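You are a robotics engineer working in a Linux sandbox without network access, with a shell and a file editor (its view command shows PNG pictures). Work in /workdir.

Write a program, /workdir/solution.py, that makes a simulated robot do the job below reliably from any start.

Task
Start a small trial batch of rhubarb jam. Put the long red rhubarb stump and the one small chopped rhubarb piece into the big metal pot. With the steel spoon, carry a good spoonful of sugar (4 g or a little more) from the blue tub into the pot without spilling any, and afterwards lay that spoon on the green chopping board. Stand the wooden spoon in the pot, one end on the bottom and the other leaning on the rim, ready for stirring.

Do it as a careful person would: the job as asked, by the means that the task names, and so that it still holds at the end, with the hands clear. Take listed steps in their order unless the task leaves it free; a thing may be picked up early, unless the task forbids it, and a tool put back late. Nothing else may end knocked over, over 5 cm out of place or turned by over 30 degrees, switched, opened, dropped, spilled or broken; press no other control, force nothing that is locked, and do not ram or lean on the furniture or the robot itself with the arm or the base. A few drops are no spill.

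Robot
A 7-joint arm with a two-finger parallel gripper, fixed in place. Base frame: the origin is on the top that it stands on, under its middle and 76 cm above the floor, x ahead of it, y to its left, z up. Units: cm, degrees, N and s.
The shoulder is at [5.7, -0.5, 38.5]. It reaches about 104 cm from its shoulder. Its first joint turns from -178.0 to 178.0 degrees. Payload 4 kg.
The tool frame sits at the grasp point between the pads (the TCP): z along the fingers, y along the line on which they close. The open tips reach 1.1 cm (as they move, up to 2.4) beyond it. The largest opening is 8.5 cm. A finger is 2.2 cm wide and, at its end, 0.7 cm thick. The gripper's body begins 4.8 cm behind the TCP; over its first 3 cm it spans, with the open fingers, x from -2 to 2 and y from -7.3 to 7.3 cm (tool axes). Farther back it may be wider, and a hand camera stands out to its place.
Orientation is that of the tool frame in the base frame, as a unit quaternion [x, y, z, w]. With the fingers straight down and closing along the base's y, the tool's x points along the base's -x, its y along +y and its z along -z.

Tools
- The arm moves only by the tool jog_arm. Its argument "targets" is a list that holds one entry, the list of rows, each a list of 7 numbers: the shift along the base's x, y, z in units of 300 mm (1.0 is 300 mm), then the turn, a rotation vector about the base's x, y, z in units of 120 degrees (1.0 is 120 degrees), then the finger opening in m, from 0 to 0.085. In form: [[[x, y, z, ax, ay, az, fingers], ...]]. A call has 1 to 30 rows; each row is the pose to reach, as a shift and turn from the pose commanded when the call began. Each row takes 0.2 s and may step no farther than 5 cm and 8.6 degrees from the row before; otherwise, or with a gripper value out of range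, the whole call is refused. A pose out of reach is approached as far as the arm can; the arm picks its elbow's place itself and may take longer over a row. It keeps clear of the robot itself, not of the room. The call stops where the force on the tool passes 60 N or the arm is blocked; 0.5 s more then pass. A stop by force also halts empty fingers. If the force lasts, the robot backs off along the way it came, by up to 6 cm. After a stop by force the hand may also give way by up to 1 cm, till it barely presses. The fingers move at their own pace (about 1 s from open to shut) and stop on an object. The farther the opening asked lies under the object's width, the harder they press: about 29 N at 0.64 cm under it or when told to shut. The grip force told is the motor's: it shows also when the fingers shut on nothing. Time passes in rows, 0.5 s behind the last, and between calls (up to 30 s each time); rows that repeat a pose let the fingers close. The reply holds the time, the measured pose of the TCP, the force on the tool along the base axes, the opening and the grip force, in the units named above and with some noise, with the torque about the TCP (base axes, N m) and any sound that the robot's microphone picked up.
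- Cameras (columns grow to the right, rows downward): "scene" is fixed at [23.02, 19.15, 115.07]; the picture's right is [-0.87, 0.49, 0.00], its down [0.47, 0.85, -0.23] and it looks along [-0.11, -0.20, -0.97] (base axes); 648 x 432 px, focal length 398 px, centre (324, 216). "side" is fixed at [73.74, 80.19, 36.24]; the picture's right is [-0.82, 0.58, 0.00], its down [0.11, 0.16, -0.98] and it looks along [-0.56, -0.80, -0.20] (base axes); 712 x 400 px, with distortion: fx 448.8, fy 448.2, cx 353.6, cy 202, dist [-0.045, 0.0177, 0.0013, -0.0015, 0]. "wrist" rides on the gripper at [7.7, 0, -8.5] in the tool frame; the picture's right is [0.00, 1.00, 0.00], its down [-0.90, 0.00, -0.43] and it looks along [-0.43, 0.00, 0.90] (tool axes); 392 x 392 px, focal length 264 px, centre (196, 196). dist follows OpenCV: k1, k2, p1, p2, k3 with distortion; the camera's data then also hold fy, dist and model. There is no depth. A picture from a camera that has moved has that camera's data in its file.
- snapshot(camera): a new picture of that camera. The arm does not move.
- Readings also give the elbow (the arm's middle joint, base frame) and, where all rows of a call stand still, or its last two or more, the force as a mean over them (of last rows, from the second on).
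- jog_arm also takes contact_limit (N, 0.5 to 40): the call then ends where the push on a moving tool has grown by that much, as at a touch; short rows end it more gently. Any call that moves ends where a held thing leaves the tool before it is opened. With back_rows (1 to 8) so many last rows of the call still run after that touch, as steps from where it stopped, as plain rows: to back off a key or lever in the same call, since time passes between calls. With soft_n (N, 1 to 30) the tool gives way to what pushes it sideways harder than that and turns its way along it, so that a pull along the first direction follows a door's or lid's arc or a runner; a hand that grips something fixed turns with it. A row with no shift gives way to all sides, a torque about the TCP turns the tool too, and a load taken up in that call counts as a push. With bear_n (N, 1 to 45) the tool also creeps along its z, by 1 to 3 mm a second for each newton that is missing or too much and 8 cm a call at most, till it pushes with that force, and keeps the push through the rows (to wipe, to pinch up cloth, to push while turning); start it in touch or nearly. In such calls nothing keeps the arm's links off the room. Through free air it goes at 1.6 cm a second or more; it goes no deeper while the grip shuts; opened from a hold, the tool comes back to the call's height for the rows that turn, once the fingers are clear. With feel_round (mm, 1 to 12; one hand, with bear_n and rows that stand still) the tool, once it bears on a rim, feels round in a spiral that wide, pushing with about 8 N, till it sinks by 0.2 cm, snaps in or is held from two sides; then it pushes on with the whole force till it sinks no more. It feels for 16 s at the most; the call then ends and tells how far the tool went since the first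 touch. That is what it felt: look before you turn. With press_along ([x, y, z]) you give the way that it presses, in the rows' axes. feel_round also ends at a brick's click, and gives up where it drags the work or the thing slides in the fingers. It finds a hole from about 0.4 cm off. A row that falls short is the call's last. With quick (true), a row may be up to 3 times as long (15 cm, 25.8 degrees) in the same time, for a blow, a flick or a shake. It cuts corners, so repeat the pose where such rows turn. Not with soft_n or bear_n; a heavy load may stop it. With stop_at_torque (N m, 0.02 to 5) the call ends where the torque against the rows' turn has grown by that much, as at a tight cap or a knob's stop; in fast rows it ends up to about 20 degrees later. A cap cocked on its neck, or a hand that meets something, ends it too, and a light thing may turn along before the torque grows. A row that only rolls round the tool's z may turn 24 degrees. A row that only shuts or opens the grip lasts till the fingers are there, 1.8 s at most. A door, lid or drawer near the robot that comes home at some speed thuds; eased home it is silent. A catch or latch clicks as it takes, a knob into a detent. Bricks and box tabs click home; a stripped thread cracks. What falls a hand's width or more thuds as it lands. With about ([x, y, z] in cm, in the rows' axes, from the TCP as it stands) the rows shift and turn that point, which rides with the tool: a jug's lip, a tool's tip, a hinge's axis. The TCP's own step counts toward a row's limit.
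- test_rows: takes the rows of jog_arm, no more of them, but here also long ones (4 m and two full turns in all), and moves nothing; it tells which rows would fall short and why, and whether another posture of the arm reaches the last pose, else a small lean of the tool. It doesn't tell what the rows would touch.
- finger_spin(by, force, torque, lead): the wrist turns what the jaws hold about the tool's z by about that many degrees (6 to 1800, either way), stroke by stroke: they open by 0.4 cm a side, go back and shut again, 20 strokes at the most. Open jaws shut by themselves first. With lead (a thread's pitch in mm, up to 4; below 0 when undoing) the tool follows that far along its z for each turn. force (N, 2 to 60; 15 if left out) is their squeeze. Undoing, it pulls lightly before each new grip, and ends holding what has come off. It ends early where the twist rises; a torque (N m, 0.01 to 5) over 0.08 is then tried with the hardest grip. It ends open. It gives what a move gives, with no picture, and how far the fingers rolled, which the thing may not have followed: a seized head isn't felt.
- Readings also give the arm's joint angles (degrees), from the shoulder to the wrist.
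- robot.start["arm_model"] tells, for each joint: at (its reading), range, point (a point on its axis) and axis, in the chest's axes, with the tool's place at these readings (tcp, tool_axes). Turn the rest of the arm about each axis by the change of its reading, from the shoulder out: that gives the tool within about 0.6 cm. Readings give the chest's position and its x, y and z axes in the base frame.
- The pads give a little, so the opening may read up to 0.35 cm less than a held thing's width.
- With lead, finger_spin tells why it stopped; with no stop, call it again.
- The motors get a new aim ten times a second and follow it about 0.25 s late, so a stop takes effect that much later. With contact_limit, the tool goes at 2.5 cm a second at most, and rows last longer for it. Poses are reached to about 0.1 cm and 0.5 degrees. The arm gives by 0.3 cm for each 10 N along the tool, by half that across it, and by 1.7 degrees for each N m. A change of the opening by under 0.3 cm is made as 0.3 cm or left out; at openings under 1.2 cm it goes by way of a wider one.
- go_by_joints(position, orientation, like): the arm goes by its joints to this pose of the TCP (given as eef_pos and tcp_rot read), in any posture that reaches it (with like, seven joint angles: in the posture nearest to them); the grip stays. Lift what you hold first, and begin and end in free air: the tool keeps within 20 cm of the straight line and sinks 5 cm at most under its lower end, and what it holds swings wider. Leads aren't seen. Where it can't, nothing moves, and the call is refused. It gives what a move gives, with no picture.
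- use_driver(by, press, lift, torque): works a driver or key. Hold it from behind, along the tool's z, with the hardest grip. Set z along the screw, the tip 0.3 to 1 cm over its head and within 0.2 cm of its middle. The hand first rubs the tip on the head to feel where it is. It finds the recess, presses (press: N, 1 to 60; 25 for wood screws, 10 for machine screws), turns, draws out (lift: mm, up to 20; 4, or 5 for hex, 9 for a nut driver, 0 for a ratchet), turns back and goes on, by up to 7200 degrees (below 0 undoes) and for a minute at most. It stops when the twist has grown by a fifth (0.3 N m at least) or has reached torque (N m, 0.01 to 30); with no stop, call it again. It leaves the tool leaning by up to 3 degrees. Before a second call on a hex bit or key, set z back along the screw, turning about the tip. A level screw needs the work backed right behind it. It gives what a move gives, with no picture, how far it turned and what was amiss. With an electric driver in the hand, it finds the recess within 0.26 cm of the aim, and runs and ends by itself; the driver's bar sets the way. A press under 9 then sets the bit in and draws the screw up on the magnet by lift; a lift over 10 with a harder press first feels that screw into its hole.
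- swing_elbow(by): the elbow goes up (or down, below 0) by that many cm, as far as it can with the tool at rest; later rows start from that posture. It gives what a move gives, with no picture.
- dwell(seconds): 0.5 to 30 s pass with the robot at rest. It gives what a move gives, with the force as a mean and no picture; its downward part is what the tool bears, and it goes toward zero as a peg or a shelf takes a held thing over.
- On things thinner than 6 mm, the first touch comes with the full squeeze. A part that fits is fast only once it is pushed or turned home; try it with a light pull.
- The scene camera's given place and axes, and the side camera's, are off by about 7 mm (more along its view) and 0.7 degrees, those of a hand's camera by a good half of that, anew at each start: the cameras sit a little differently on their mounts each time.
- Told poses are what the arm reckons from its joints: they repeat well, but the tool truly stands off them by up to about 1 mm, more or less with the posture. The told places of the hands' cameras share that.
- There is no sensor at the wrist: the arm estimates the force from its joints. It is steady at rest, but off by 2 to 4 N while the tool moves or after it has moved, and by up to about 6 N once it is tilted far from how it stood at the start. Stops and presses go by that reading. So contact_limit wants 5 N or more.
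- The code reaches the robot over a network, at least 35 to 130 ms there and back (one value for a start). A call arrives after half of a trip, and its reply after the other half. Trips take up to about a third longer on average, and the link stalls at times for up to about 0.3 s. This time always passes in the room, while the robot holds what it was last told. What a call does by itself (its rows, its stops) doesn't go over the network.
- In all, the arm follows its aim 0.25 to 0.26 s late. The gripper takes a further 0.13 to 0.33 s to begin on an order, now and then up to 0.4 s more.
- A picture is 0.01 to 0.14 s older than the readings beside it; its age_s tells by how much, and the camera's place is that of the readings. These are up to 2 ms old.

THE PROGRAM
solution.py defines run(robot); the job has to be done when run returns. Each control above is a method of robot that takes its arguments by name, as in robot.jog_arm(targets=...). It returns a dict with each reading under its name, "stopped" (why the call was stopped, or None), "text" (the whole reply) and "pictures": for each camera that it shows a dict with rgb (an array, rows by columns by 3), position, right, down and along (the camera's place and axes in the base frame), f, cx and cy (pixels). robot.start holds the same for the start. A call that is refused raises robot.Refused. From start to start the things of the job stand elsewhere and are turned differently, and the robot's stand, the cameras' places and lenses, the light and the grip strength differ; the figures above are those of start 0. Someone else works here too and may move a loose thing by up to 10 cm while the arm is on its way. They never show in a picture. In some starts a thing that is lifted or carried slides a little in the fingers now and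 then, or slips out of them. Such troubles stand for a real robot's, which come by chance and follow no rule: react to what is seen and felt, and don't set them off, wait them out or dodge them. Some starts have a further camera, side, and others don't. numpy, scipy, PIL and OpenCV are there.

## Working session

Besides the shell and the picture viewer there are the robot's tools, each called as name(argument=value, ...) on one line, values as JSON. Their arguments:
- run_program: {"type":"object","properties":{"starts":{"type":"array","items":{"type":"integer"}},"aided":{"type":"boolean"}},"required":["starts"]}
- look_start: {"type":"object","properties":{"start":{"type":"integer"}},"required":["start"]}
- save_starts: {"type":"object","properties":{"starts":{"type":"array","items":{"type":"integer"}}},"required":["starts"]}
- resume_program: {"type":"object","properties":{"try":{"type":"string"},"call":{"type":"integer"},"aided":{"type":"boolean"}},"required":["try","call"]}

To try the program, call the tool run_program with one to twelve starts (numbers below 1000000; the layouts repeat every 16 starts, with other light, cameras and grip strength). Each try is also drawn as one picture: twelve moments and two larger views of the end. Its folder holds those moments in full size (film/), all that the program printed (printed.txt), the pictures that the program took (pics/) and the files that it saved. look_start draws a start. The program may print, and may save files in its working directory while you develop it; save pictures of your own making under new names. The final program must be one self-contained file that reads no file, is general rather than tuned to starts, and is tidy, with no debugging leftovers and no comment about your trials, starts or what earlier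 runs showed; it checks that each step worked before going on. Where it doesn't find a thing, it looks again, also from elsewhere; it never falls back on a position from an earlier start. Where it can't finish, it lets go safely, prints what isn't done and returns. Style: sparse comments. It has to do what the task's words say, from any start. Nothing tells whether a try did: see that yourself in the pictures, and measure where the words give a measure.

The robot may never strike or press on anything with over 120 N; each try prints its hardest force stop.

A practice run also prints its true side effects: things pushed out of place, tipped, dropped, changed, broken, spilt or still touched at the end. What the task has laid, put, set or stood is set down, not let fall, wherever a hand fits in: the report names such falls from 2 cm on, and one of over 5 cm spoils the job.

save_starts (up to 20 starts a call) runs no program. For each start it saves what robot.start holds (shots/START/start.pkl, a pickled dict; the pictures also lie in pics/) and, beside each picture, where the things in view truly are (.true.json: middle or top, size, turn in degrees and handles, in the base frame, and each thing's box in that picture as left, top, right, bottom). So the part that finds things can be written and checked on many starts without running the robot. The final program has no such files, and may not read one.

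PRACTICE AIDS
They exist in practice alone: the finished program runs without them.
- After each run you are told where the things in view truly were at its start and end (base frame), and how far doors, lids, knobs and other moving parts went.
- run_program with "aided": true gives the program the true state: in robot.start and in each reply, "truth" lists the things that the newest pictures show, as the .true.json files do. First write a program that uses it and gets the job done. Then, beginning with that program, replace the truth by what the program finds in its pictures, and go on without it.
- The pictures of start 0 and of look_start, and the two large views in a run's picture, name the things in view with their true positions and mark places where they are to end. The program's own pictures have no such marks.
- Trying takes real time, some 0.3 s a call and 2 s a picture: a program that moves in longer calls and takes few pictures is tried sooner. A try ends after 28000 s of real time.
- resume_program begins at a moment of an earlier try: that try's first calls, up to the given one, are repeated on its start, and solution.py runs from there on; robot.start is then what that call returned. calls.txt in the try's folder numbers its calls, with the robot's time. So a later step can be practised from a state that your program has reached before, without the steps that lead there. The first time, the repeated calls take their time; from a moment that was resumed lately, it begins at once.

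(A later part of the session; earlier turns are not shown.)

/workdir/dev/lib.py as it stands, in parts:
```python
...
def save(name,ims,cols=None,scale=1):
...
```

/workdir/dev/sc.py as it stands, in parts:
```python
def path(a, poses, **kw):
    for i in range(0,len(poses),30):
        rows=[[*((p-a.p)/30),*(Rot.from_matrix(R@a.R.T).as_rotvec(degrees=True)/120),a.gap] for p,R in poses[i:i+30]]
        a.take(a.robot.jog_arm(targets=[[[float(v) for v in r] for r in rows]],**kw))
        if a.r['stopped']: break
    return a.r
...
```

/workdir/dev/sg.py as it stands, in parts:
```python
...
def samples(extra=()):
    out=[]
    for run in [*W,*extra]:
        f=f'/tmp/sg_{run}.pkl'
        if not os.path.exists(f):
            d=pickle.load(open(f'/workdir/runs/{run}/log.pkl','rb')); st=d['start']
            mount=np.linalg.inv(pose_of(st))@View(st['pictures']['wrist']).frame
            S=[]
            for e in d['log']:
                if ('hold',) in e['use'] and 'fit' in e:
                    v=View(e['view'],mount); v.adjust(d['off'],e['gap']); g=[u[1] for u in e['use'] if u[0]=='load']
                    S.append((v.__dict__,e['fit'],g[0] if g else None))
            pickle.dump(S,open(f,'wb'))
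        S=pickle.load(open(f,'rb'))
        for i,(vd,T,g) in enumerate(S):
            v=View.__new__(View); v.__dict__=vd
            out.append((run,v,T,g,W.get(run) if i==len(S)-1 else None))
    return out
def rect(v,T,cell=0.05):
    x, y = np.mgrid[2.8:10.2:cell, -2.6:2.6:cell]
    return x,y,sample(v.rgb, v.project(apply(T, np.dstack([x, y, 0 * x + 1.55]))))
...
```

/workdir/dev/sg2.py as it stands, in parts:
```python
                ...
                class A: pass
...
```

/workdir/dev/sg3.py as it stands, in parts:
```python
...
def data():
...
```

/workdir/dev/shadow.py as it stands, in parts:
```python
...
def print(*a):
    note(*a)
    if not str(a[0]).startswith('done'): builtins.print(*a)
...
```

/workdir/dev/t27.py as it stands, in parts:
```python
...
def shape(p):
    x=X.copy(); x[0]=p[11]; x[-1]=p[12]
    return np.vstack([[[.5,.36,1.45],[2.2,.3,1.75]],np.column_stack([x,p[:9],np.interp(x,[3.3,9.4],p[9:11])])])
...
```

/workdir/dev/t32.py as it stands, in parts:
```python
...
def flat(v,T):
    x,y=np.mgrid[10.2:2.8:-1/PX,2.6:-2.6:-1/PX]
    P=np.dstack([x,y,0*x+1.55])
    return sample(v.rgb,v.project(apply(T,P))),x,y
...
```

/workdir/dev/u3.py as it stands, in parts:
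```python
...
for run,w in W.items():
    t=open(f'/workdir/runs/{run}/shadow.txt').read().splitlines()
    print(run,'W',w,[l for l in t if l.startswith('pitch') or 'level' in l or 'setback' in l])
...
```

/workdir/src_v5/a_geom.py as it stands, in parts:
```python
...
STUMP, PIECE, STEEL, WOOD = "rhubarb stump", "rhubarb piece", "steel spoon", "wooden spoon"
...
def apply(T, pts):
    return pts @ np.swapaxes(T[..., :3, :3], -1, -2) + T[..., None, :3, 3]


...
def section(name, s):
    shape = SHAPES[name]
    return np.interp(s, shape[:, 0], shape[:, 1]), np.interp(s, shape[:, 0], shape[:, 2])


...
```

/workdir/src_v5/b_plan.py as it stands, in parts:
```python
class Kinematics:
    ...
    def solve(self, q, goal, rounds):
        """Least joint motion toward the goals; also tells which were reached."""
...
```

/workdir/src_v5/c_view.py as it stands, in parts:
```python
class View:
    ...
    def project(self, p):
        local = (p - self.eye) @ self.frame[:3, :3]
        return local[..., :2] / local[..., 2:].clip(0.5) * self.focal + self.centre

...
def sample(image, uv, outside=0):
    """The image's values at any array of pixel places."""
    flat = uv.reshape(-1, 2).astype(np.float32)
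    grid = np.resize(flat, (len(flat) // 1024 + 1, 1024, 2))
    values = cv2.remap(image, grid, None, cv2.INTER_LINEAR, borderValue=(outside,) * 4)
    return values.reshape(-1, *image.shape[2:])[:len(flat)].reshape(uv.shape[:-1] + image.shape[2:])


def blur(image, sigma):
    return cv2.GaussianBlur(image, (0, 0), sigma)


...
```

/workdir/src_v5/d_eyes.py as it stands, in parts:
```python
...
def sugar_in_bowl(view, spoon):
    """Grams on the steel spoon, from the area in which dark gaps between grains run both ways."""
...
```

View /workdir/pics/pick.png

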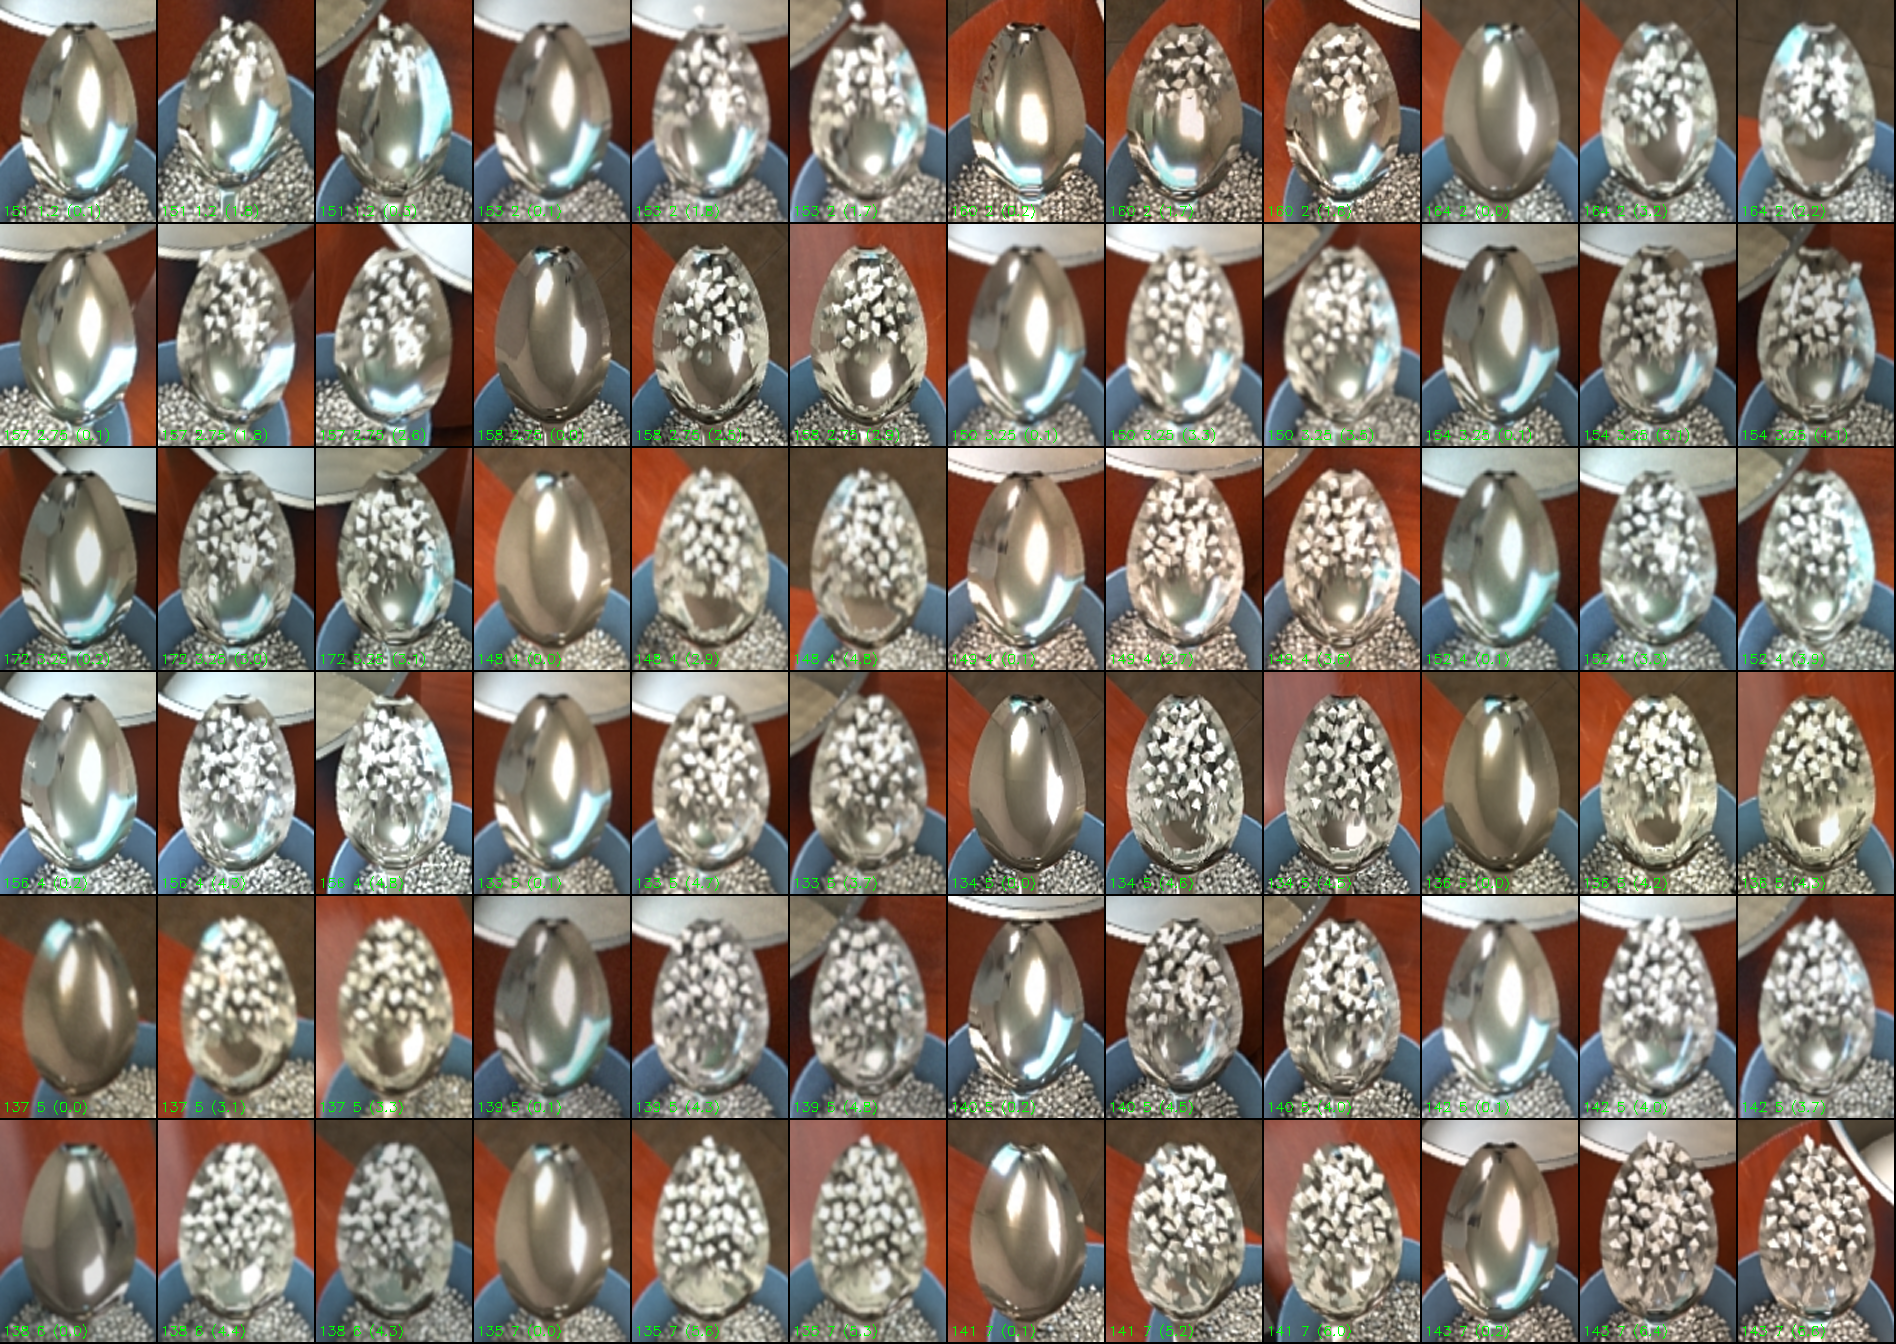

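```bash
cd /workdir && cat > dev/u5.py <<'EOF'
exec(open('/workdir/dev/sg3.py').read().rsplit("if __name__",1)[0])
D=[e for e in data() if e['w']]
R=[];grp=[];w=[]
for i,e in enumerate(D):
    for k in('loaded','turned'):
        if k in e: x,y,im=rect(*e[k]); R.append(im); grp.append(i); w.append(e['w'])
grp=np.array(grp); w=np.array(w,float); wt=1/np.bincount(grp)[grp]
edge=section(STEEL,x)[0]-abs(y)
def cv(X,lam=1e-3,log=True):
    X=np.column_stack([X]); X=(X-X.mean(0))/X.std(0); X=np.column_stack([X,np.ones(len(X))])
    t=np.sqrt(w) if log else w; p=np.zeros(len(w))
    for g in np.unique(grp):
        m=grp!=g; A=X[m]*wt[m,None]
        b=np.linalg.solve(A.T@X[m]+np.diag([lam]*(X.shape[1]-1)+[0]),A.T@t[m]); p[~m]=X[~m]@b
    p=p**2 if log else p
    return np.sqrt(np.average((p-w)**2,weights=wt)),p
if __name__=='__main__':
    old=np.array([sugar_in_bowl(*e[k]) for e in D for k in('loaded','turned') if k in e])
    print(len(D),'old',np.sqrt(np.average((old-w)**2,weights=wt)),cv(np.sqrt(old))[0])
    def ops(im,pre):
        g=np.log(blur(im,pre).min(2)+10)
        out={}
        for L in(7,9,13):
            a,b=[cv2.morphologyEx(g,cv2.MORPH_BLACKHAT,np.ones(bar,np.uint8)) for bar in((L,1),(1,L))]
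            out[f'bhx{L}']=a; out[f'bhy{L}']=b; out[f'bh{L}']=cv2.morphologyEx(g,cv2.MORPH_BLACKHAT,cv2.getStructuringElement(2,(L,L)))
            out[f'th{L}']=cv2.morphologyEx(g,cv2.MORPH_TOPHAT,cv2.getStructuringElement(2,(L,L)))
        gx,gy=np.gradient(g); gxx,gxy=np.gradient(gx); gyy=np.gradient(gy)[1]
        out['grad']=np.hypot(gx,gy); out['gx']=abs(gx); out['gxx']=abs(gxx); out['lap']=abs(gxx+gyy)
        det=gxx*gyy-gxy**2
        out['det']=np.sqrt(abs(det)); out['blob']=np.sqrt(det.clip(0))*(gxx+gyy<0)
        J=[blur(q,3) for q in(gx*gx,gy*gy,gx*gy)]
        out['mineig']=np.sqrt(((J[0]+J[1])/2-np.sqrt((J[0]-J[1])**2/4+J[2]**2)).clip(0))
        out['g']=np.exp(g)
        return out
    core=(x>6.8)&(x<8.3)&(abs(y)<.9)
    regs=[(x>a)&(x<=b)&(edge>.15)&m for a,b in((3.9,4.7),(4.7,5.5),(5.5,6.3),(6.3,7.3),(7.3,8.3),(8.3,9.3)) for m in(edge<.6,(edge>=.6)&(edge<1.1),edge>=1.1)]
    regs=[r for r in regs if r.sum()>60]
    res=[]
    for pre in(1,1.6,2.3):
        O=[ops(im,pre) for im in R]
        for k in O[0]:
            for sat in(0,1):
                X=[]
                for o in O:
                    f=blur(o[k],2)/o[k][core].mean(); f=np.tanh(f) if sat else f
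                    X.append([f[r].mean() for r in regs])
                res.append((cv(np.array(X),8)[0],pre,k,sat))
    for r in sorted(res)[:25]: print(r)
EOF
time python3 dev/u5.py
```

```text
62 old 1.1330230806062673 1.0417180310102787
(np.float64(0.7175133707529986), 1, 'blob', 1)
(np.float64(0.743972178014657), 1.6, 'gxx', 0)
(np.float64(0.7481437358355514), 1.6, 'gxx', 1)
(np.float64(0.7539911669345732), 1, 'gxx', 0)
(np.float64(0.7582654005512492), 1, 'gx', 0)
(np.float64(0.7669176909095944), 1, 'th9', 0)
(np.float64(0.7671360911517001), 1.6, 'blob', 1)
(np.float64(0.7728763104484772), 1, 'gx', 1)
(np.float64(0.7743473974647661), 1, 'lap', 0)
(np.float64(0.774876687552452), 1, 'blob', 0)
(np.float64(0.78007558880027), 1.6, 'lap', 0)
(np.float64(0.7877824668038546), 1, 'gxx', 1)
(np.float64(0.7943795131512169), 1, 'grad', 0)
(np.float64(0.797649606386909), 1.6, 'det', 0)
(np.float64(0.802790208704796), 1, 'det', 0)
(np.float64(0.8046708758990894), 1, 'th9', 1)
(np.float64(0.8116442047913274), 2.3, 'gxx', 0)
(np.float64(0.8236685279110245), 1, 'mineig', 0)
(np.float64(0.8268767926452885), 1.6, 'det', 1)
(np.float64(0.8271190221318683), 1.6, 'gx', 0)
(np.float64(0.82791570354224), 1, 'lap', 1)
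(np.float64(0.8308312885580775), 1, 'det', 1)
(np.float64(0.8308992076480468), 1, 'th7', 1)
(np.float64(0.8343301568022833), 1.6, 'gx', 1)
(np.float64(0.836830486477562), 1, 'grad', 1)
real	0m3.561s
user	0m3.574s
sys	0m0.184s
```

```bash
cd /workdir && cat > dev/u6.py <<'EOF'
exec(open('/workdir/dev/u5.py').read().rsplit("if __name__",1)[0])
def maps(im,pre,off=10):
    g=np.log(blur(im,pre).min(2)+off)
    gx,gy=np.gradient(g); gxx,gxy=np.gradient(gx); gyy=np.gradient(gy)[1]
    det=gxx*gyy-gxy**2
    return dict(blob=np.sqrt(det.clip(0))*(gxx+gyy<0),gxx=abs(gxx),ngxx=(-gxx).clip(0),gx=abs(gx),det=np.sqrt(abs(det)),pdet=np.sqrt(det.clip(0)),
      th=cv2.morphologyEx(g,cv2.MORPH_TOPHAT,cv2.getStructuringElement(2,(9,9))),thx=cv2.morphologyEx(g,cv2.MORPH_TOPHAT,np.ones((9,1),np.uint8)),bhx=cv2.morphologyEx(g,cv2.MORPH_BLACKHAT,np.ones((9,1),np.uint8)))
core=(x>6.8)&(x<8.3)&(abs(y)<.9)
if __name__=='__main__':
  res=[]
  for pre in(.8,1.2,1.6,2.1):
    O=[maps(im,pre) for im in R]
    for k in O[0]:
      for margin,back in((.1,4.3),(.2,4.3),(.2,4.8),(.3,4.8)):
        bowl=(edge>margin)&(x>back)&(x<9.3)
        for sm in(2,4):
          F=[blur(o[k]*bowl,sm)/blur(bowl*1.,sm).clip(.01)/o[k][core].mean() for o in O]
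          for sat in(.5,1):
            X=np.array([[np.tanh(f[bowl]/sat).mean()] for f in F])
            res.append((cv(X)[0],pre,k,margin,back,sm,sat,'mean'))
            X=np.array([[np.tanh((f[bowl]/sat)**2).mean()] for f in F])
            res.append((cv(X)[0],pre,k,margin,back,sm,sat,'mean2'))
            X=[]
            for f in F:
                m=np.tanh((f[bowl]/sat)**2); c=np.cov([x[bowl],y[bowl]],aweights=m); X.append([np.linalg.det(c)**.5])
            res.append((cv(np.array(X))[0],pre,k,margin,back,sm,sat,'spread'))
  for r in sorted(res)[:30]: print(r)
EOF
time python3 dev/u6.py
```

```text
(np.float64(0.8460424594430792), 1.6, 'blob', 0.3, 4.8, 2, 0.5, 'mean')
(np.float64(0.8616081369809834), 1.6, 'blob', 0.3, 4.8, 2, 0.5, 'mean2')
(np.float64(0.8653802074185175), 1.2, 'blob', 0.3, 4.8, 2, 0.5, 'mean')
(np.float64(0.8776402605657633), 1.2, 'blob', 0.3, 4.8, 2, 0.5, 'mean2')
(np.float64(0.8932973024047753), 0.8, 'thx', 0.2, 4.8, 2, 0.5, 'mean')
(np.float64(0.893923520383587), 1.2, 'blob', 0.2, 4.8, 2, 0.5, 'mean')
(np.float64(0.8949111867541718), 1.6, 'blob', 0.2, 4.8, 2, 0.5, 'mean')
(np.float64(0.896194144838435), 0.8, 'thx', 0.3, 4.8, 2, 0.5, 'mean')
(np.float64(0.8965615425429475), 0.8, 'thx', 0.2, 4.8, 2, 0.5, 'mean2')
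(np.float64(0.8984506636897912), 0.8, 'ngxx', 0.3, 4.8, 2, 0.5, 'mean2')
(np.float64(0.8985695743104203), 0.8, 'blob', 0.3, 4.8, 2, 0.5, 'mean')
(np.float64(0.9013227770711567), 0.8, 'thx', 0.3, 4.8, 4, 0.5, 'mean2')
(np.float64(0.9014728025023804), 0.8, 'thx', 0.3, 4.8, 2, 0.5, 'mean2')
(np.float64(0.9037374322645113), 0.8, 'ngxx', 0.2, 4.8, 2, 0.5, 'mean2')
(np.float64(0.9072299350529481), 1.2, 'ngxx', 0.3, 4.8, 2, 0.5, 'mean2')
(np.float64(0.9080665103585386), 0.8, 'thx', 0.2, 4.8, 4, 0.5, 'mean2')
(np.float64(0.9082625330619756), 1.2, 'blob', 0.2, 4.8, 2, 0.5, 'mean2')
(np.float64(0.9096741257788198), 0.8, 'ngxx', 0.3, 4.8, 2, 0.5, 'mean')
(np.float64(0.9120587238542942), 1.6, 'blob', 0.2, 4.8, 2, 0.5, 'mean2')
(np.float64(0.912429005143427), 0.8, 'ngxx', 0.2, 4.8, 2, 0.5, 'mean')
(np.float64(0.9130374095292475), 0.8, 'blob', 0.2, 4.8, 2, 0.5, 'mean')
(np.float64(0.9142018749438094), 1.2, 'ngxx', 0.3, 4.8, 2, 0.5, 'mean')
(np.float64(0.9158668217868898), 0.8, 'blob', 0.3, 4.8, 2, 0.5, 'mean2')
(np.float64(0.9171553941300248), 1.2, 'ngxx', 0.2, 4.8, 2, 0.5, 'mean2')
(np.float64(0.9198093908448859), 1.2, 'ngxx', 0.2, 4.8, 2, 0.5, 'mean')
(np.float64(0.9223322597499846), 2.1, 'blob', 0.3, 4.8, 2, 0.5, 'mean')
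(np.float64(0.9285755975516813), 0.8, 'blob', 0.2, 4.8, 2, 0.5, 'mean2')
(np.float64(0.9286914437440954), 0.8, 'thx', 0.2, 4.8, 4, 0.5, 'mean')
(np.float64(0.9290204408531971), 0.8, 'thx', 0.3, 4.8, 4, 0.5, 'mean')
(np.float64(0.9357481212884932), 1.2, 'thx', 0.2, 4.8, 2, 0.5, 'mean')
real	0m13.788s
user	0m13.756s
sys	0m0.224s
```

```bash
cd /workdir && cat > dev/u7.py <<'EOF'
exec(open('/workdir/dev/u6.py').read().rsplit("if __name__",1)[0])
from scipy.optimize import minimize
G=[np.log(im.min(2)+10).astype(np.float32) for im in R]
def blobs(g,pre):
    g=blur(g,pre); gx,gy=np.gradient(g); gxx,gxy=np.gradient(gx); gyy=np.gradient(gy)[1]
    return np.sqrt((gxx*gyy-gxy**2).clip(0))*(gxx+gyy<0),g
res=[]
for pre in(1.3,1.7,2.1,2.6):
    B=[blobs(g,pre) for g in G]
    for margin,back in((.15,4.3),(.3,4.8),(.15,4.8)):
        bowl=(edge>margin)&(x>back)&(x<9.4)
        for size in(5,7):
            P=[]
            for b,g in B:
                pk=(b==ndimage.maximum_filter(b,size))&bowl&(b>0)
                top=np.sort(b[pk])[::-1]; ref=top[:12].mean()
                lum=np.median(g[pk&(b>=top[min(11,len(top)-1)])])
                P.append((b[pk]/ref,g[pk]-lum,x[pk],y[pk]))
            for thr in(.3,.4,.5,.6):
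                for lt in(-1,-.3,-.2,-.12):
                    cnt=[];hull=[];spr=[];cl=[]
                    for s,l,px,py in P:
                        m=1/(1+np.exp(-(s-thr)/.06))/(1+np.exp(-(l-lt)/.04))
                        cnt.append(m.sum()); k=m>.5
                        hull.append(cv2.contourArea(cv2.convexHull(np.float32(np.column_stack([px[k],py[k]])))) if k.sum()>2 else 0)
                        spr.append(np.linalg.det(np.cov([px,py],aweights=m))**.5)
                    for n,X in(('cnt',[cnt]),('hull',[hull]),('spr',[spr]),('cnt+spr',[cnt,spr])):
                        res.append((round(cv(np.array(X).T)[0],3),pre,margin,back,size,thr,lt,n))
for r in sorted(res)[:25]: print(r)
EOF
time python3 dev/u7.py
```

```text
(np.float64(0.793), 1.7, 0.15, 4.8, 7, 0.6, -0.12, 'cnt+spr')
(np.float64(0.796), 1.3, 0.15, 4.8, 5, 0.6, -0.12, 'cnt+spr')
(np.float64(0.798), 1.7, 0.15, 4.8, 5, 0.6, -0.12, 'cnt+spr')
(np.float64(0.804), 1.3, 0.15, 4.8, 7, 0.6, -0.12, 'cnt+spr')
(np.float64(0.804), 1.7, 0.15, 4.8, 7, 0.6, -0.2, 'cnt+spr')
(np.float64(0.805), 2.1, 0.3, 4.8, 7, 0.4, -0.3, 'cnt')
(np.float64(0.806), 1.7, 0.15, 4.8, 5, 0.6, -0.2, 'cnt+spr')
(np.float64(0.81), 2.1, 0.3, 4.8, 7, 0.4, -0.3, 'cnt+spr')
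(np.float64(0.811), 1.3, 0.15, 4.8, 5, 0.6, -0.2, 'cnt+spr')
(np.float64(0.812), 1.7, 0.15, 4.8, 5, 0.6, -0.3, 'cnt+spr')
(np.float64(0.814), 1.3, 0.15, 4.8, 7, 0.6, -0.2, 'cnt+spr')
(np.float64(0.815), 1.7, 0.15, 4.8, 7, 0.6, -0.3, 'cnt+spr')
(np.float64(0.818), 2.1, 0.15, 4.8, 5, 0.6, -0.2, 'cnt+spr')
(np.float64(0.821), 2.1, 0.15, 4.8, 5, 0.5, -0.3, 'cnt+spr')
(np.float64(0.821), 2.1, 0.3, 4.8, 7, 0.4, -1, 'cnt')
(np.float64(0.825), 2.1, 0.15, 4.8, 5, 0.5, -0.2, 'cnt+spr')
(np.float64(0.825), 2.1, 0.15, 4.8, 7, 0.4, -0.2, 'cnt')
(np.float64(0.827), 1.7, 0.15, 4.8, 5, 0.5, -0.3, 'cnt+spr')
(np.float64(0.827), 2.1, 0.15, 4.8, 7, 0.4, -0.3, 'cnt')
(np.float64(0.828), 2.1, 0.15, 4.8, 5, 0.4, -0.3, 'cnt')
(np.float64(0.828), 2.1, 0.15, 4.8, 5, 0.5, -0.3, 'cnt')
(np.float64(0.828), 2.1, 0.15, 4.8, 5, 0.6, -0.3, 'cnt+spr')
(np.float64(0.829), 1.7, 0.15, 4.8, 7, 0.5, -0.3, 'cnt+spr')
(np.float64(0.83), 2.1, 0.3, 4.8, 7, 0.4, -1, 'cnt+spr')
(np.float64(0.831), 1.7, 0.15, 4.8, 7, 0.5, -0.2, 'cnt+spr')
real	0m4.109s
user	0m4.144s
sys	0m0.140s
```

```bash
cd /workdir && cat > dev/u8.py <<'EOF'
exec(open('/workdir/dev/u6.py').read().rsplit("if __name__",1)[0])
O=[maps(im,1.2) for im in R]
ims=[]
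for k in('blob','gxx','th'):
    F=np.array([np.tanh(blur(o[k],2)/o[k][core].mean()) for o in O])
    F=(F+F[:,:,::-1])/2
    Fs=np.array([blur(f.astype(np.float32),4) for f in F])
    row=[]
    for lo,hi in((1,2.9),(2.9,3.9),(3.9,4.1),(4.9,5.1),(5.9,6.1),(6.9,8.1)):
        row.append(Fs[(w>lo)&(w<hi)].mean(0)[::-1]*255)
    c=((Fs-Fs.mean(0))*(w-w.mean())[:,None,None]).mean(0)/Fs.std(0)/w.std()
    row.append(cv2.applyColorMap(np.uint8(c[::-1].clip(0,1)*255),cv2.COLORMAP_JET)[...,::-1]); print(k,c.max(),x.flat[c.argmax()],y.flat[c.argmax()])
    ims+=row
save('pick',ims,7,2)
EOF
python3 dev/u8.py
```

```text
blob 0.8122214625578711 5.85 -0.6000000000000001
gxx 0.810630947172138 5.7 0.6000000000000001
th 0.776459985632203 5.7 -0.3999999999999999
```

View /workdir/pics/pick.png

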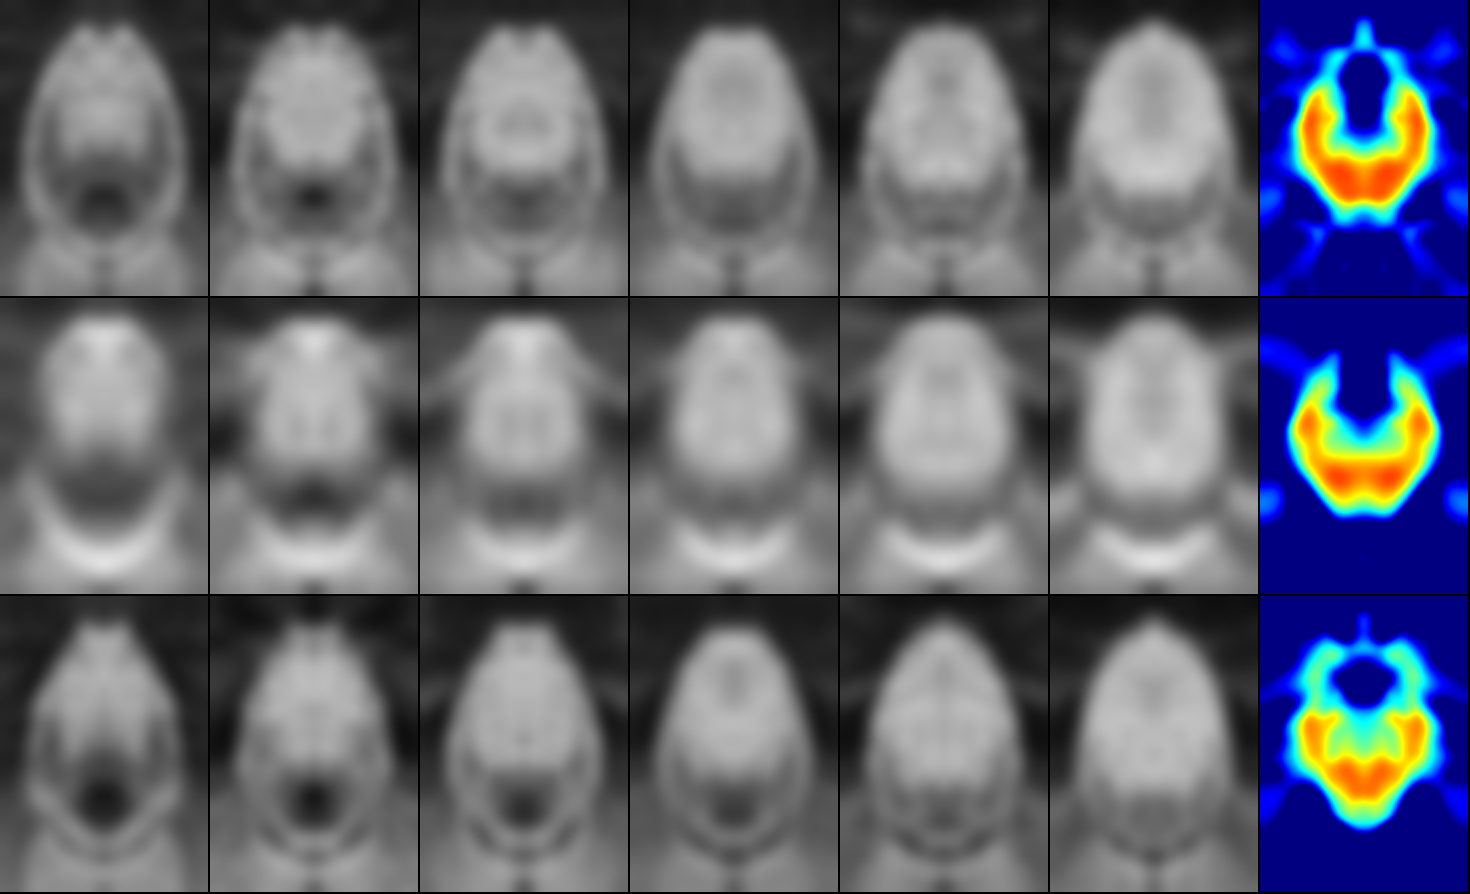

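```bash
cd /workdir && cat > dev/u9.py <<'EOF'
exec(open('/workdir/dev/u6.py').read().rsplit("if __name__",1)[0])
res=[]
for pre in(.8,1.2,1.7):
    O=[maps(im,pre) for im in R]
    for o in O:
        for k in list(o): o[k]=o[k]/o[k][core].mean()
        o['mix']=(o['blob']+o['gxx'])/2; o['mix2']=(o['blob']+o['gxx']+o['thx'])/3; o['mix3']=(o['blob']+o['gx'])/2
    for k in('blob','gxx','gx','ngxx','thx','mix','mix2','mix3'):
        for sm,sat in((2,1),(2,2),(1,1.5),(3,1.)):
            F=np.array([blur(o[k].astype(np.float32),sm) for o in O])
            for cx,ax,ay in((7.6,1.2,.9),(7.6,1.5,1.1),(7.4,1.0,.9),(7.8,1.4,1.0)):
                inner=np.hypot((x-cx)/ax,y/ay)<1
                Fn=np.tanh(F/F[:,inner].mean(1)[:,None,None]/sat)
                for margin,back in((.2,5.0),(.3,5.0),(.3,4.7),(.3,5.3),(.4,5.0)):
                    fr=(edge>margin)&(x>back+.35*y**2)&(x<8.6)&~inner
                    res.append((round(cv(Fn[:,fr].mean(1))[0],3),pre,k,sm,sat,cx,ax,ay,margin,back))
res.sort()
for r in res[:15]: print(r)
for j in range(1,10):
    print([(v,round(np.mean([r[0] for r in res if r[j]==v]),3),min(r[0] for r in res if r[j]==v)) for v in sorted({r[j] for r in res})])
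EOF
time python3 dev/u9.py | sed 's/np.float64//g'
```

```text
((0.732), 1.7, 'blob', 2, 1, 7.6, 1.5, 1.1, 0.3, 5.3)
((0.734), 1.2, 'blob', 2, 1, 7.6, 1.5, 1.1, 0.3, 5.3)
((0.736), 1.2, 'blob', 1, 1.5, 7.6, 1.5, 1.1, 0.3, 5.0)
((0.737), 0.8, 'blob', 1, 1.5, 7.6, 1.5, 1.1, 0.3, 5.0)
((0.737), 1.7, 'mix', 2, 1, 7.6, 1.2, 0.9, 0.3, 5.3)
((0.738), 0.8, 'blob', 1, 1.5, 7.6, 1.5, 1.1, 0.2, 5.0)
((0.742), 1.2, 'blob', 2, 1, 7.6, 1.5, 1.1, 0.3, 5.0)
((0.744), 1.2, 'blob', 1, 1.5, 7.6, 1.5, 1.1, 0.3, 5.3)
((0.747), 1.2, 'mix', 2, 1, 7.6, 1.2, 0.9, 0.3, 5.3)
((0.748), 1.2, 'blob', 2, 1, 7.6, 1.2, 0.9, 0.3, 5.3)
((0.748), 1.7, 'mix', 3, 1.0, 7.6, 1.2, 0.9, 0.3, 5.3)
((0.749), 0.8, 'blob', 2, 1, 7.6, 1.5, 1.1, 0.3, 5.0)
((0.75), 1.2, 'blob', 1, 1.5, 7.6, 1.5, 1.1, 0.2, 5.0)
((0.75), 1.2, 'mix2', 2, 1, 7.6, 1.2, 0.9, 0.3, 5.0)
((0.751), 0.8, 'blob', 1, 1.5, 7.6, 1.5, 1.1, 0.4, 5.0)
[(0.8, (0.859), (0.737)), (1.2, (0.855), (0.734)), (1.7, (0.886), (0.732))]
[('blob', (0.826), (0.732)), ('gx', (0.974), (0.868)), ('gxx', (0.879), (0.816)), ('mix', (0.823), (0.737)), ('mix2', (0.822), (0.75)), ('mix3', (0.859), (0.754)), ('ngxx', (0.844), (0.766)), ('thx', (0.908), (0.775))]
[(1, (0.872), (0.736)), (2, (0.869), (0.732)), (3, (0.859), (0.748))]
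[(1, (0.852), (0.732)), (1.5, (0.872), (0.736)), (2, (0.892), (0.774))]
[(7.4, (0.906), (0.774)), (7.6, (0.854), (0.732)), (7.8, (0.854), (0.765))]
[(1.0, (0.906), (0.774)), (1.2, (0.843), (0.737)), (1.4, (0.854), (0.765)), (1.5, (0.865), (0.732))]
[(0.9, (0.875), (0.737)), (1.0, (0.854), (0.765)), (1.1, (0.865), (0.732))]
[(0.2, (0.856), (0.738)), (0.3, (0.871), (0.732)), (0.4, (0.865), (0.751))]
[(4.7, (0.91), (0.808)), (5.0, (0.858), (0.736)), (5.3, (0.851), (0.732))]
real	0m3.921s
user	0m3.902s
sys	0m0.220s
```

```bash
cd /workdir && cat > dev/u10.py <<'EOF'
exec(open('/workdir/dev/u6.py').read().rsplit("if __name__",1)[0])
def feat(im,pre=1.4,back=5.2,ell=(7.6,1.45,1.05),margin=.3,front=8.6):
    g=np.log(blur(im,pre).min(2)+10)
    (xx,xy),(_,yy)=[np.gradient(s) for s in np.gradient(g)]
    b=blur(np.sqrt((xx*yy-xy**2).clip(0))*(xx<0),2)
    inner=np.hypot((x-ell[0])/ell[1],y/ell[2])<1
    fr=(edge>margin)&(x>back+.35*y**2)&(x<front)&~inner
    c=b[inner].mean()
    a,bb,cc=blur(g,.1),blur(g,1.5),blur(g,4)
    return np.tanh(b[fr]/c).mean(),c,(a-bb)[inner].std()/(bb-cc)[inner].std(),g[inner].mean(),g[fr].mean()-g[inner].mean(),np.tanh(b[fr&(x>6.5)]/c).mean(),np.tanh(b[(x>8.8)&(x<9.9)&(abs(y)<1)]/c).mean(),np.exp(g[(x>8.8)&(x<9.4)&(abs(y)<.6)].mean()-g[inner].mean()),g[inner].std()
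X=np.array([feat(im) for im in R])
r,p=cv(X[:,:1]); print(r)
for j in range(1,X.shape[1]): print(j,cv(X[:,[0,j]])[0])
for kw in(dict(front=9.0),dict(front=8.2),dict(front=9.3,margin=.2),dict(pre=2),dict(pre=1)):
    print(kw,cv(np.array([feat(im,**kw)[:1] for im in R]))[0])
for i in np.argsort(w,kind='stable'): print(D[grp[i]]['run'],w[i],round(p[i],1),np.round(X[i,0],2),round(X[i,1]*1000,1))
print('empty',np.array([np.array(feat(rect(*e['empty'])[2])[:2])*[1,1000] for e in D if 'empty' in e]).T)
EOF
time python3 dev/u10.py | sed 's/np.float64//g'
```

```text
0.7080955723393267
1 0.6730316421661489
2 0.6485536286271717
3 0.7076708462653287
4 0.712294049994752
5 0.6862124896700792
6 0.7012059103435793
7 0.70530836820867
8 0.717349540066369
{'front': 9.0} 0.683850382997121
{'front': 8.2} 0.723016538808933
{'front': 9.3, 'margin': 0.2} 0.7016608741293662
{'pre': 2} 0.7375052593217093
{'pre': 1} 0.7249516850579715
048_start151 1.2 2.7 0.37 5.6
048_start151 1.2 2.0 0.29 4.4
048_start153 2.0 2.3 0.34 7.4
048_start153 2.0 2.6 0.37 6.4
048_start160 2.0 1.8 0.29 10.8
048_start160 2.0 1.6 0.27 9.8
048_start164 2.0 3.3 0.43 8.4
048_start164 2.0 3.6 0.46 6.4
041_start1211:203 2.0 4.0 0.49 7.5
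048_start157 2.75 2.7 0.38 8.4
048_start157 2.75 2.5 0.36 10.2
048_start158 2.75 2.8 0.39 13.4
048_start158 2.75 2.8 0.39 13.3
037_start75 3.0 3.6 0.46 11.2
037_start77 3.0 2.6 0.37 9.3
038_start75 3.0 2.6 0.38 12.2
048_start150 3.25 3.6 0.46 6.9
048_start150 3.25 3.4 0.45 7.1
048_start154 3.25 3.5 0.45 9.2
048_start154 3.25 3.6 0.46 8.4
048_start172 3.25 3.3 0.43 11.0
048_start172 3.25 3.8 0.48 9.0
037_start78 4.0 3.5 0.45 11.6
038_start73 4.0 4.3 0.52 10.9
038_start67 4.0 3.7 0.47 11.9
038_start83 4.0 5.1 0.57 8.4
046_start128 4.0 3.5 0.45 10.8
047_start148 4.0 3.5 0.45 8.8
047_start148 4.0 4.9 0.56 7.4
048_start149 4.0 4.2 0.51 8.9
048_start149 4.0 4.2 0.51 9.3
048_start152 4.0 4.0 0.5 7.6
048_start152 4.0 4.1 0.5 6.6
048_start156 4.0 5.0 0.57 7.0
048_start156 4.0 5.0 0.57 6.6
037_start79 5.0 4.5 0.53 11.4
037_start80 5.0 4.9 0.56 13.4
037_start100 5.0 4.9 0.56 9.7
037_start108 5.0 3.5 0.45 13.3
037_start116 5.0 5.6 0.61 9.7
038_start71 5.0 5.1 0.57 12.5
038_start81 5.0 5.3 0.59 6.4
046_start119 5.0 3.6 0.47 8.9
046_start132 5.0 5.7 0.62 7.9
047_start133 5.0 5.0 0.57 7.8
047_start133 5.0 4.8 0.55 8.2
047_start134 5.0 4.8 0.56 12.5
047_start134 5.0 4.5 0.53 13.2
047_start136 5.0 3.8 0.48 9.9
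047_start136 5.0 3.1 0.42 10.9
047_start137 5.0 5.0 0.57 7.5
047_start137 5.0 4.5 0.53 8.5
047_start139 5.0 5.1 0.57 7.7
047_start139 5.0 4.9 0.56 7.6
047_start140 5.0 3.8 0.48 10.3
047_start140 5.0 4.7 0.55 8.4
047_start142 5.0 4.4 0.52 7.2
047_start142 5.0 4.5 0.54 6.7
041_start1210:137 5.0 4.9 0.56 11.3
041_start1211:184 5.0 5.0 0.57 6.7
037_start76 6.0 6.5 0.67 11.2
037_start84 6.0 5.4 0.6 10.1
037_start92 6.0 5.7 0.62 7.4
046_start118 6.0 6.2 0.65 8.3
046_start121 6.0 6.1 0.64 8.9
046_start122 6.0 6.6 0.67 5.8
046_start127 6.0 5.4 0.6 10.7
047_start138 6.0 5.9 0.63 6.8
047_start138 6.0 5.9 0.63 6.5
041_start1212:127 6.0 6.9 0.69 11.7
037_start74 7.0 5.9 0.63 6.8
038_start85 7.0 6.9 0.7 10.1
038_start87 7.0 6.8 0.69 9.1
038_start88 7.0 6.1 0.64 7.8
046_start124 7.0 7.5 0.73 5.8
047_start135 7.0 7.2 0.71 7.9
047_start135 7.0 7.3 0.72 8.2
047_start141 7.0 7.4 0.73 7.9
047_start141 7.0 6.5 0.67 8.6
047_start143 7.0 7.4 0.72 9.9
047_start143 7.0 6.5 0.67 10.3
038_start108 8.0 6.6 0.68 12.6
046_start117 8.0 8.2 0.77 6.9
046_start120 8.0 7.0 0.7 11.7
046_start125 8.0 8.8 0.8 6.6
046_start126 8.0 7.2 0.72 8.3
empty [[0.3  0.28 0.3  0.28 0.29 0.35 0.32 0.29 0.27 0.35 0.34 0.34 0.35 0.36 0.31 0.32 0.31 0.27 0.33 0.29 0.32 0.48 0.3  0.36]
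 [2.97 3.09 2.63 3.12 3.07 2.47 2.87 3.56 2.96 2.78 3.06 2.35 2.94 2.82 3.15 2.81 2.95 3.07 2.3  3.22 2.88 2.99 2.45 2.81]]
real	0m0.995s
user	0m1.074s
sys	0m0.124s
```

```bash
cd /workdir && cat > dev/u11.py <<'EOF'
exec(open('/workdir/dev/u6.py').read().rsplit("if __name__",1)[0])
def bmap(im,pre):
    g=np.log(blur(im,pre).min(2)+10)
    (xx,xy),(_,yy)=[np.gradient(s) for s in np.gradient(g)]
    return blur(np.sqrt((xx*yy-xy**2).clip(0))*(xx<0),2)
E=[rect(*e['empty'])[2] for e in D if 'empty' in e]
res=[]
for pre in(1.2,1.4,1.7):
    B=np.array([bmap(im,pre) for im in R+E]); s=(1.4/pre)**.6
    for ell in((7.6,1.45,1.05),(7.5,1.3,1.0),(7.4,1.2,1.0),(7.3,1.1,.9),(7.5,1.2,1.1)):
        inner=np.hypot((x-ell[0])/ell[1],y/ell[2])<1; c=B[:,inner].mean(1)
        for margin,back,front in itertools.product((.2,.3),(5.0,5.25,5.5),(8.8,9.1,9.4)):
            fr=(edge>margin)&(x>back+.35*y**2)&(x<front)&~inner
            for a,k in((1,0),(1,.002),(.7,.003),(.7,.005),(.5,.004),(.5,.002)):
                f=np.tanh(B[:,fr]/(a*c+k*s)[:,None]).mean(1)
                res.append((round(cv(f[:len(R)])[0],3),pre,ell,margin,back,front,(a,k)))
res.sort()
for r in res[:12]: print(r)
for j in range(1,7):
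    print([(v,round(np.mean([r[0] for r in res if r[j]==v]),3),min(r[0] for r in res if r[j]==v)) for v in sorted({r[j] for r in res})])
EOF
time python3 dev/u11.py | sed 's/np.float64//g'
```

```text
((0.591), 1.7, (7.5, 1.3, 1.0), 0.2, 5.25, 9.1, (0.5, 0.002))
((0.596), 1.4, (7.5, 1.3, 1.0), 0.2, 5.25, 9.1, (0.5, 0.002))
((0.599), 1.4, (7.5, 1.3, 1.0), 0.3, 5.25, 9.4, (0.5, 0.002))
((0.601), 1.4, (7.5, 1.3, 1.0), 0.2, 5.25, 9.4, (0.5, 0.002))
((0.603), 1.7, (7.5, 1.3, 1.0), 0.2, 5.25, 9.1, (0.7, 0.003))
((0.605), 1.2, (7.5, 1.3, 1.0), 0.2, 5.25, 9.1, (0.5, 0.002))
((0.605), 1.4, (7.5, 1.3, 1.0), 0.2, 5.25, 9.1, (0.7, 0.003))
((0.605), 1.7, (7.5, 1.2, 1.1), 0.2, 5.25, 9.1, (0.5, 0.002))
((0.606), 1.7, (7.4, 1.2, 1.0), 0.2, 5.25, 9.1, (0.5, 0.002))
((0.609), 1.2, (7.5, 1.3, 1.0), 0.2, 5.25, 9.4, (0.5, 0.002))
((0.609), 1.2, (7.5, 1.3, 1.0), 0.3, 5.25, 9.4, (0.5, 0.002))
((0.609), 1.4, (7.5, 1.3, 1.0), 0.3, 5.25, 9.1, (0.5, 0.002))
[(1.2, (0.7), (0.605)), (1.4, (0.691), (0.596)), (1.7, (0.695), (0.591))]
[((7.3, 1.1, 0.9), (0.746), (0.642)), ((7.4, 1.2, 1.0), (0.701), (0.606)), ((7.5, 1.2, 1.1), (0.686), (0.605)), ((7.5, 1.3, 1.0), (0.668), (0.591)), ((7.6, 1.45, 1.05), (0.675), (0.617))]
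[(0.2, (0.692), (0.591)), (0.3, (0.699), (0.599))]
[(5.0, (0.693), (0.615)), (5.25, (0.678), (0.591)), (5.5, (0.715), (0.632))]
[(8.8, (0.707), (0.613)), (9.1, (0.687), (0.591)), (9.4, (0.692), (0.599))]
[((0.5, 0.002), (0.655), (0.591)), ((0.5, 0.004), (0.713), (0.643)), ((0.7, 0.003), (0.67), (0.603)), ((0.7, 0.005), (0.719), (0.646)), ((1, 0), (0.734), (0.665)), ((1, 0.002), (0.681), (0.62))]
real	0m2.904s
user	0m2.950s
sys	0m0.152s
```

```bash
cd /workdir && cat > dev/u12.py <<'EOF'
exec(open('/workdir/dev/sg3.py').read().rsplit("if __name__",1)[0])
def share(view, spoon):
    x, y = np.mgrid[4.5:9.8:0.05, -2.4:2.4:0.05]
    image = sample(view.rgb, view.project(apply(spoon, np.dstack([x, y, 0 * x + 1.55]))))
    (xx, xy), (_, yy) = map(np.gradient, np.gradient(np.log(blur(image, 1.5).min(2) + 10)))
    grainy = blur(np.sqrt((xx * yy - xy ** 2).clip(0)) * (xx < 0), 2)
    middle = np.hypot((x - 7.5) / 1.3, y) < 1
    fringe = ~middle & (abs(y) < section(STEEL, x)[0] - 0.2) & (x > 5.25 + 0.35 * y ** 2) & (x < 9.1)
    return np.tanh(grainy[fringe] / (0.5 * grainy[middle].mean() + 0.002)).mean(), grainy[middle].mean()
if __name__=='__main__':
    D=data()
    S=[(e['run'],e['w'],share(*e[k])[0],1/(1+('turned' in e))) for e in D if e['w'] for k in('loaded','turned') if k in e]
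    w,f,wt=np.array([s[1:] for s in S],float).T
    for p in(1.5,2,2.25,2.5,2.75,3):
        A=(wt*w*f**p).sum()/(wt*f**(2*p)).sum(); print(p,A,np.sqrt(np.average((A*f**p-w)**2,weights=wt)))
    p=2.5; A=(wt*w*f**p).sum()/(wt*f**(2*p)).sum()
    for v in sorted(set(w)): print(v,np.sort(A*f[w==v]**p).round(1))
    print('041',[(e['run'][9:],round(float(A*share(*e['loaded'])[0]**p),1)) for e in D if e['run'].startswith('041')])
    print('empty',np.array([[A*share(*e['empty'])[0]**p,share(*e['empty'])[1]*1000] for e in D if 'empty' in e]).T)
    out=[]
    for d in sorted(glob.glob('/workdir/runs/0[23]*_start*/log.pkl')):
        run=d.split('/')[-2]
        try:
            if not os.path.exists(f'/tmp/sg_{run}.pkl') and 'load' not in open(d[:-7]+'shadow.txt').read(): continue
            s=samples([run]); s=[a for a in s if a[0]==run and a[3] is not None and a[3]<1.2]
            out+=[(run,round(float(A*share(a[1],a[2])[0]**p),1)) for a in s]
        except Exception as ex: print(run,repr(ex)[:60])
    print(out)
EOF
time python3 dev/u12.py | sed 's/np.float64//g'
```

```text
1.5 9.464342047940178 0.7595839627418131
2 11.377582666193584 0.600673569892176
2.25 12.419795796238013 0.5793615545642631
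2.5 13.521192651752227 0.5999499456743259
2.75 14.683462106187616 0.6552591483045581
3 15.908377888581207 0.7347056003891881
1.2 [1.3 2.3]
2.0 [1.6 1.8 1.9 1.9 2.8 3.1 3.5]
2.75 [2.  2.2 2.3 2.6]
3.0 [2.6 2.6 3.4]
3.25 [2.8 2.9 2.9 3.  3.2 3.5]
4.0 [3.2 3.4 3.6 3.7 3.7 3.8 4.2 4.2 4.4 4.4 4.5 4.5 4.7]
5.0 [3.6 3.8 4.  4.2 4.2 4.4 4.5 4.6 4.6 4.6 4.7 4.7 4.7 4.7 4.8 4.9 5.  5.  5.2 5.3 5.5 5.6 5.6 5.7 5.9]
6.0 [5.2 5.2 5.5 5.5 5.8 6.1 6.2 6.4 6.6 7.1]
7.0 [5.7 5.9 6.5 6.7 6.9 7.1 7.3 7.4 7.4 7.5 8.1]
8.0 [7.  7.6 8.  8.3 8.7]
041 [('1201:137', 5.4), ('1202:145', 6.2), ('1203:138', 5.7), ('1204:119', 6.1), ('1205:138', 7.3), ('1206:137', 5.7), ('1207:140', 6.5), ('1208:168', 6.0), ('1209:137', 6.4), ('1209:144', 6.0), ('1210:137', 5.5), ('1211:163', 5.4), ('1211:170', 4.5), ('1211:177', 4.9), ('1211:184', 4.7), ('1211:203', 3.5), ('1212:120', 4.5), ('1212:127', 7.1)]
empty [[0.83 0.98 0.89 1.06 0.9  1.05 0.87 0.99 0.86 1.19 1.13 0.97 1.23 1.11 0.95 0.91 0.96 0.72 0.85 0.92 1.02 2.92 0.89 1.19]
 [2.61 2.59 2.3  2.58 2.85 2.27 2.53 3.16 2.58 2.44 2.63 2.09 2.62 2.45 2.79 2.41 2.59 2.64 1.97 2.83 2.67 1.93 2.12 2.17]]
020_start28 FileNotFoundError(2, 'No such file or directory')
021_start48 FileNotFoundError(2, 'No such file or directory')
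021_start49 FileNotFoundError(2, 'No such file or directory')
021_start50 FileNotFoundError(2, 'No such file or directory')
021_start51 FileNotFoundError(2, 'No such file or directory')
021_start52 FileNotFoundError(2, 'No such file or directory')
021_start53 FileNotFoundError(2, 'No such file or directory')
021_start54 FileNotFoundError(2, 'No such file or directory')
021_start55 FileNotFoundError(2, 'No such file or directory')
[('022_start48', 0.7), ('022_start53', 0.5), ('022_start54', 0.8), ('022_start56', 0.7), ('022_start57', 0.6), ('023_start58', 0.8), ('023_start59', 0.5), ('023_start61', 0.4), ('023_start62', 0.6), ('023_start63', 0.8), ('024_start61', 0.3), ('024_start62', 0.5), ('024_start63', 0.6), ('028_start52', 0.7), ('028_start58', 1.5), ('028_start59', 0.7), ('028_start61', 0.3), ('028_start62', 0.4), ('036_start65', 0.7), ('036_start68', 1.4), ('036_start70', 0.8), ('036_start71', 0.4), ('036_start72', 0.6), ('036_start73', 0.6)]
real	0m9.026s
user	0m1.171s
sys	0m7.260s
```

```bash
cd /workdir && cat > dev/u13.py <<'EOF'
exec(open('/workdir/dev/u12.py').read().rsplit("if __name__",1)[0])
D=data(); ims=[]
for e in D:
    for k in('empty','loaded','turned'):
        if k not in e or not e['w']: continue
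        g=12.4*share(*e[k])[0]**2.25
        if (k=='empty' and g>1.6) or (k!='empty' and abs(g-e['w'])>0.95):
            x,y,im=rect(*e[k])
            middle = np.hypot((x - 7.5) / 1.3, y) < 1
            fringe = ~middle & (abs(y) < section(STEEL, x)[0] - 0.2) & (x > 5.25 + 0.35 * y ** 2) & (x < 9.1)
            im=cv2.resize(im[::-1].clip(0,255).astype(np.uint8),None,fx=3,fy=3,interpolation=cv2.INTER_CUBIC)
            m=cv2.resize(np.uint8(fringe[::-1]),None,fx=3,fy=3,interpolation=cv2.INTER_NEAREST)
            cv2.drawContours(im,cv2.findContours(m,cv2.RETR_LIST,1)[0],-1,(255,0,0),1)
            cv2.putText(im,f"{e['run'][9:]} {k[0]} {e['w']} ({g:.1f})",(2,435),0,.6,(0,255,0),2); ims.append(im)
save('pick',ims,6)
EOF
python3 dev/u13.py
```

```text
(no output)
```

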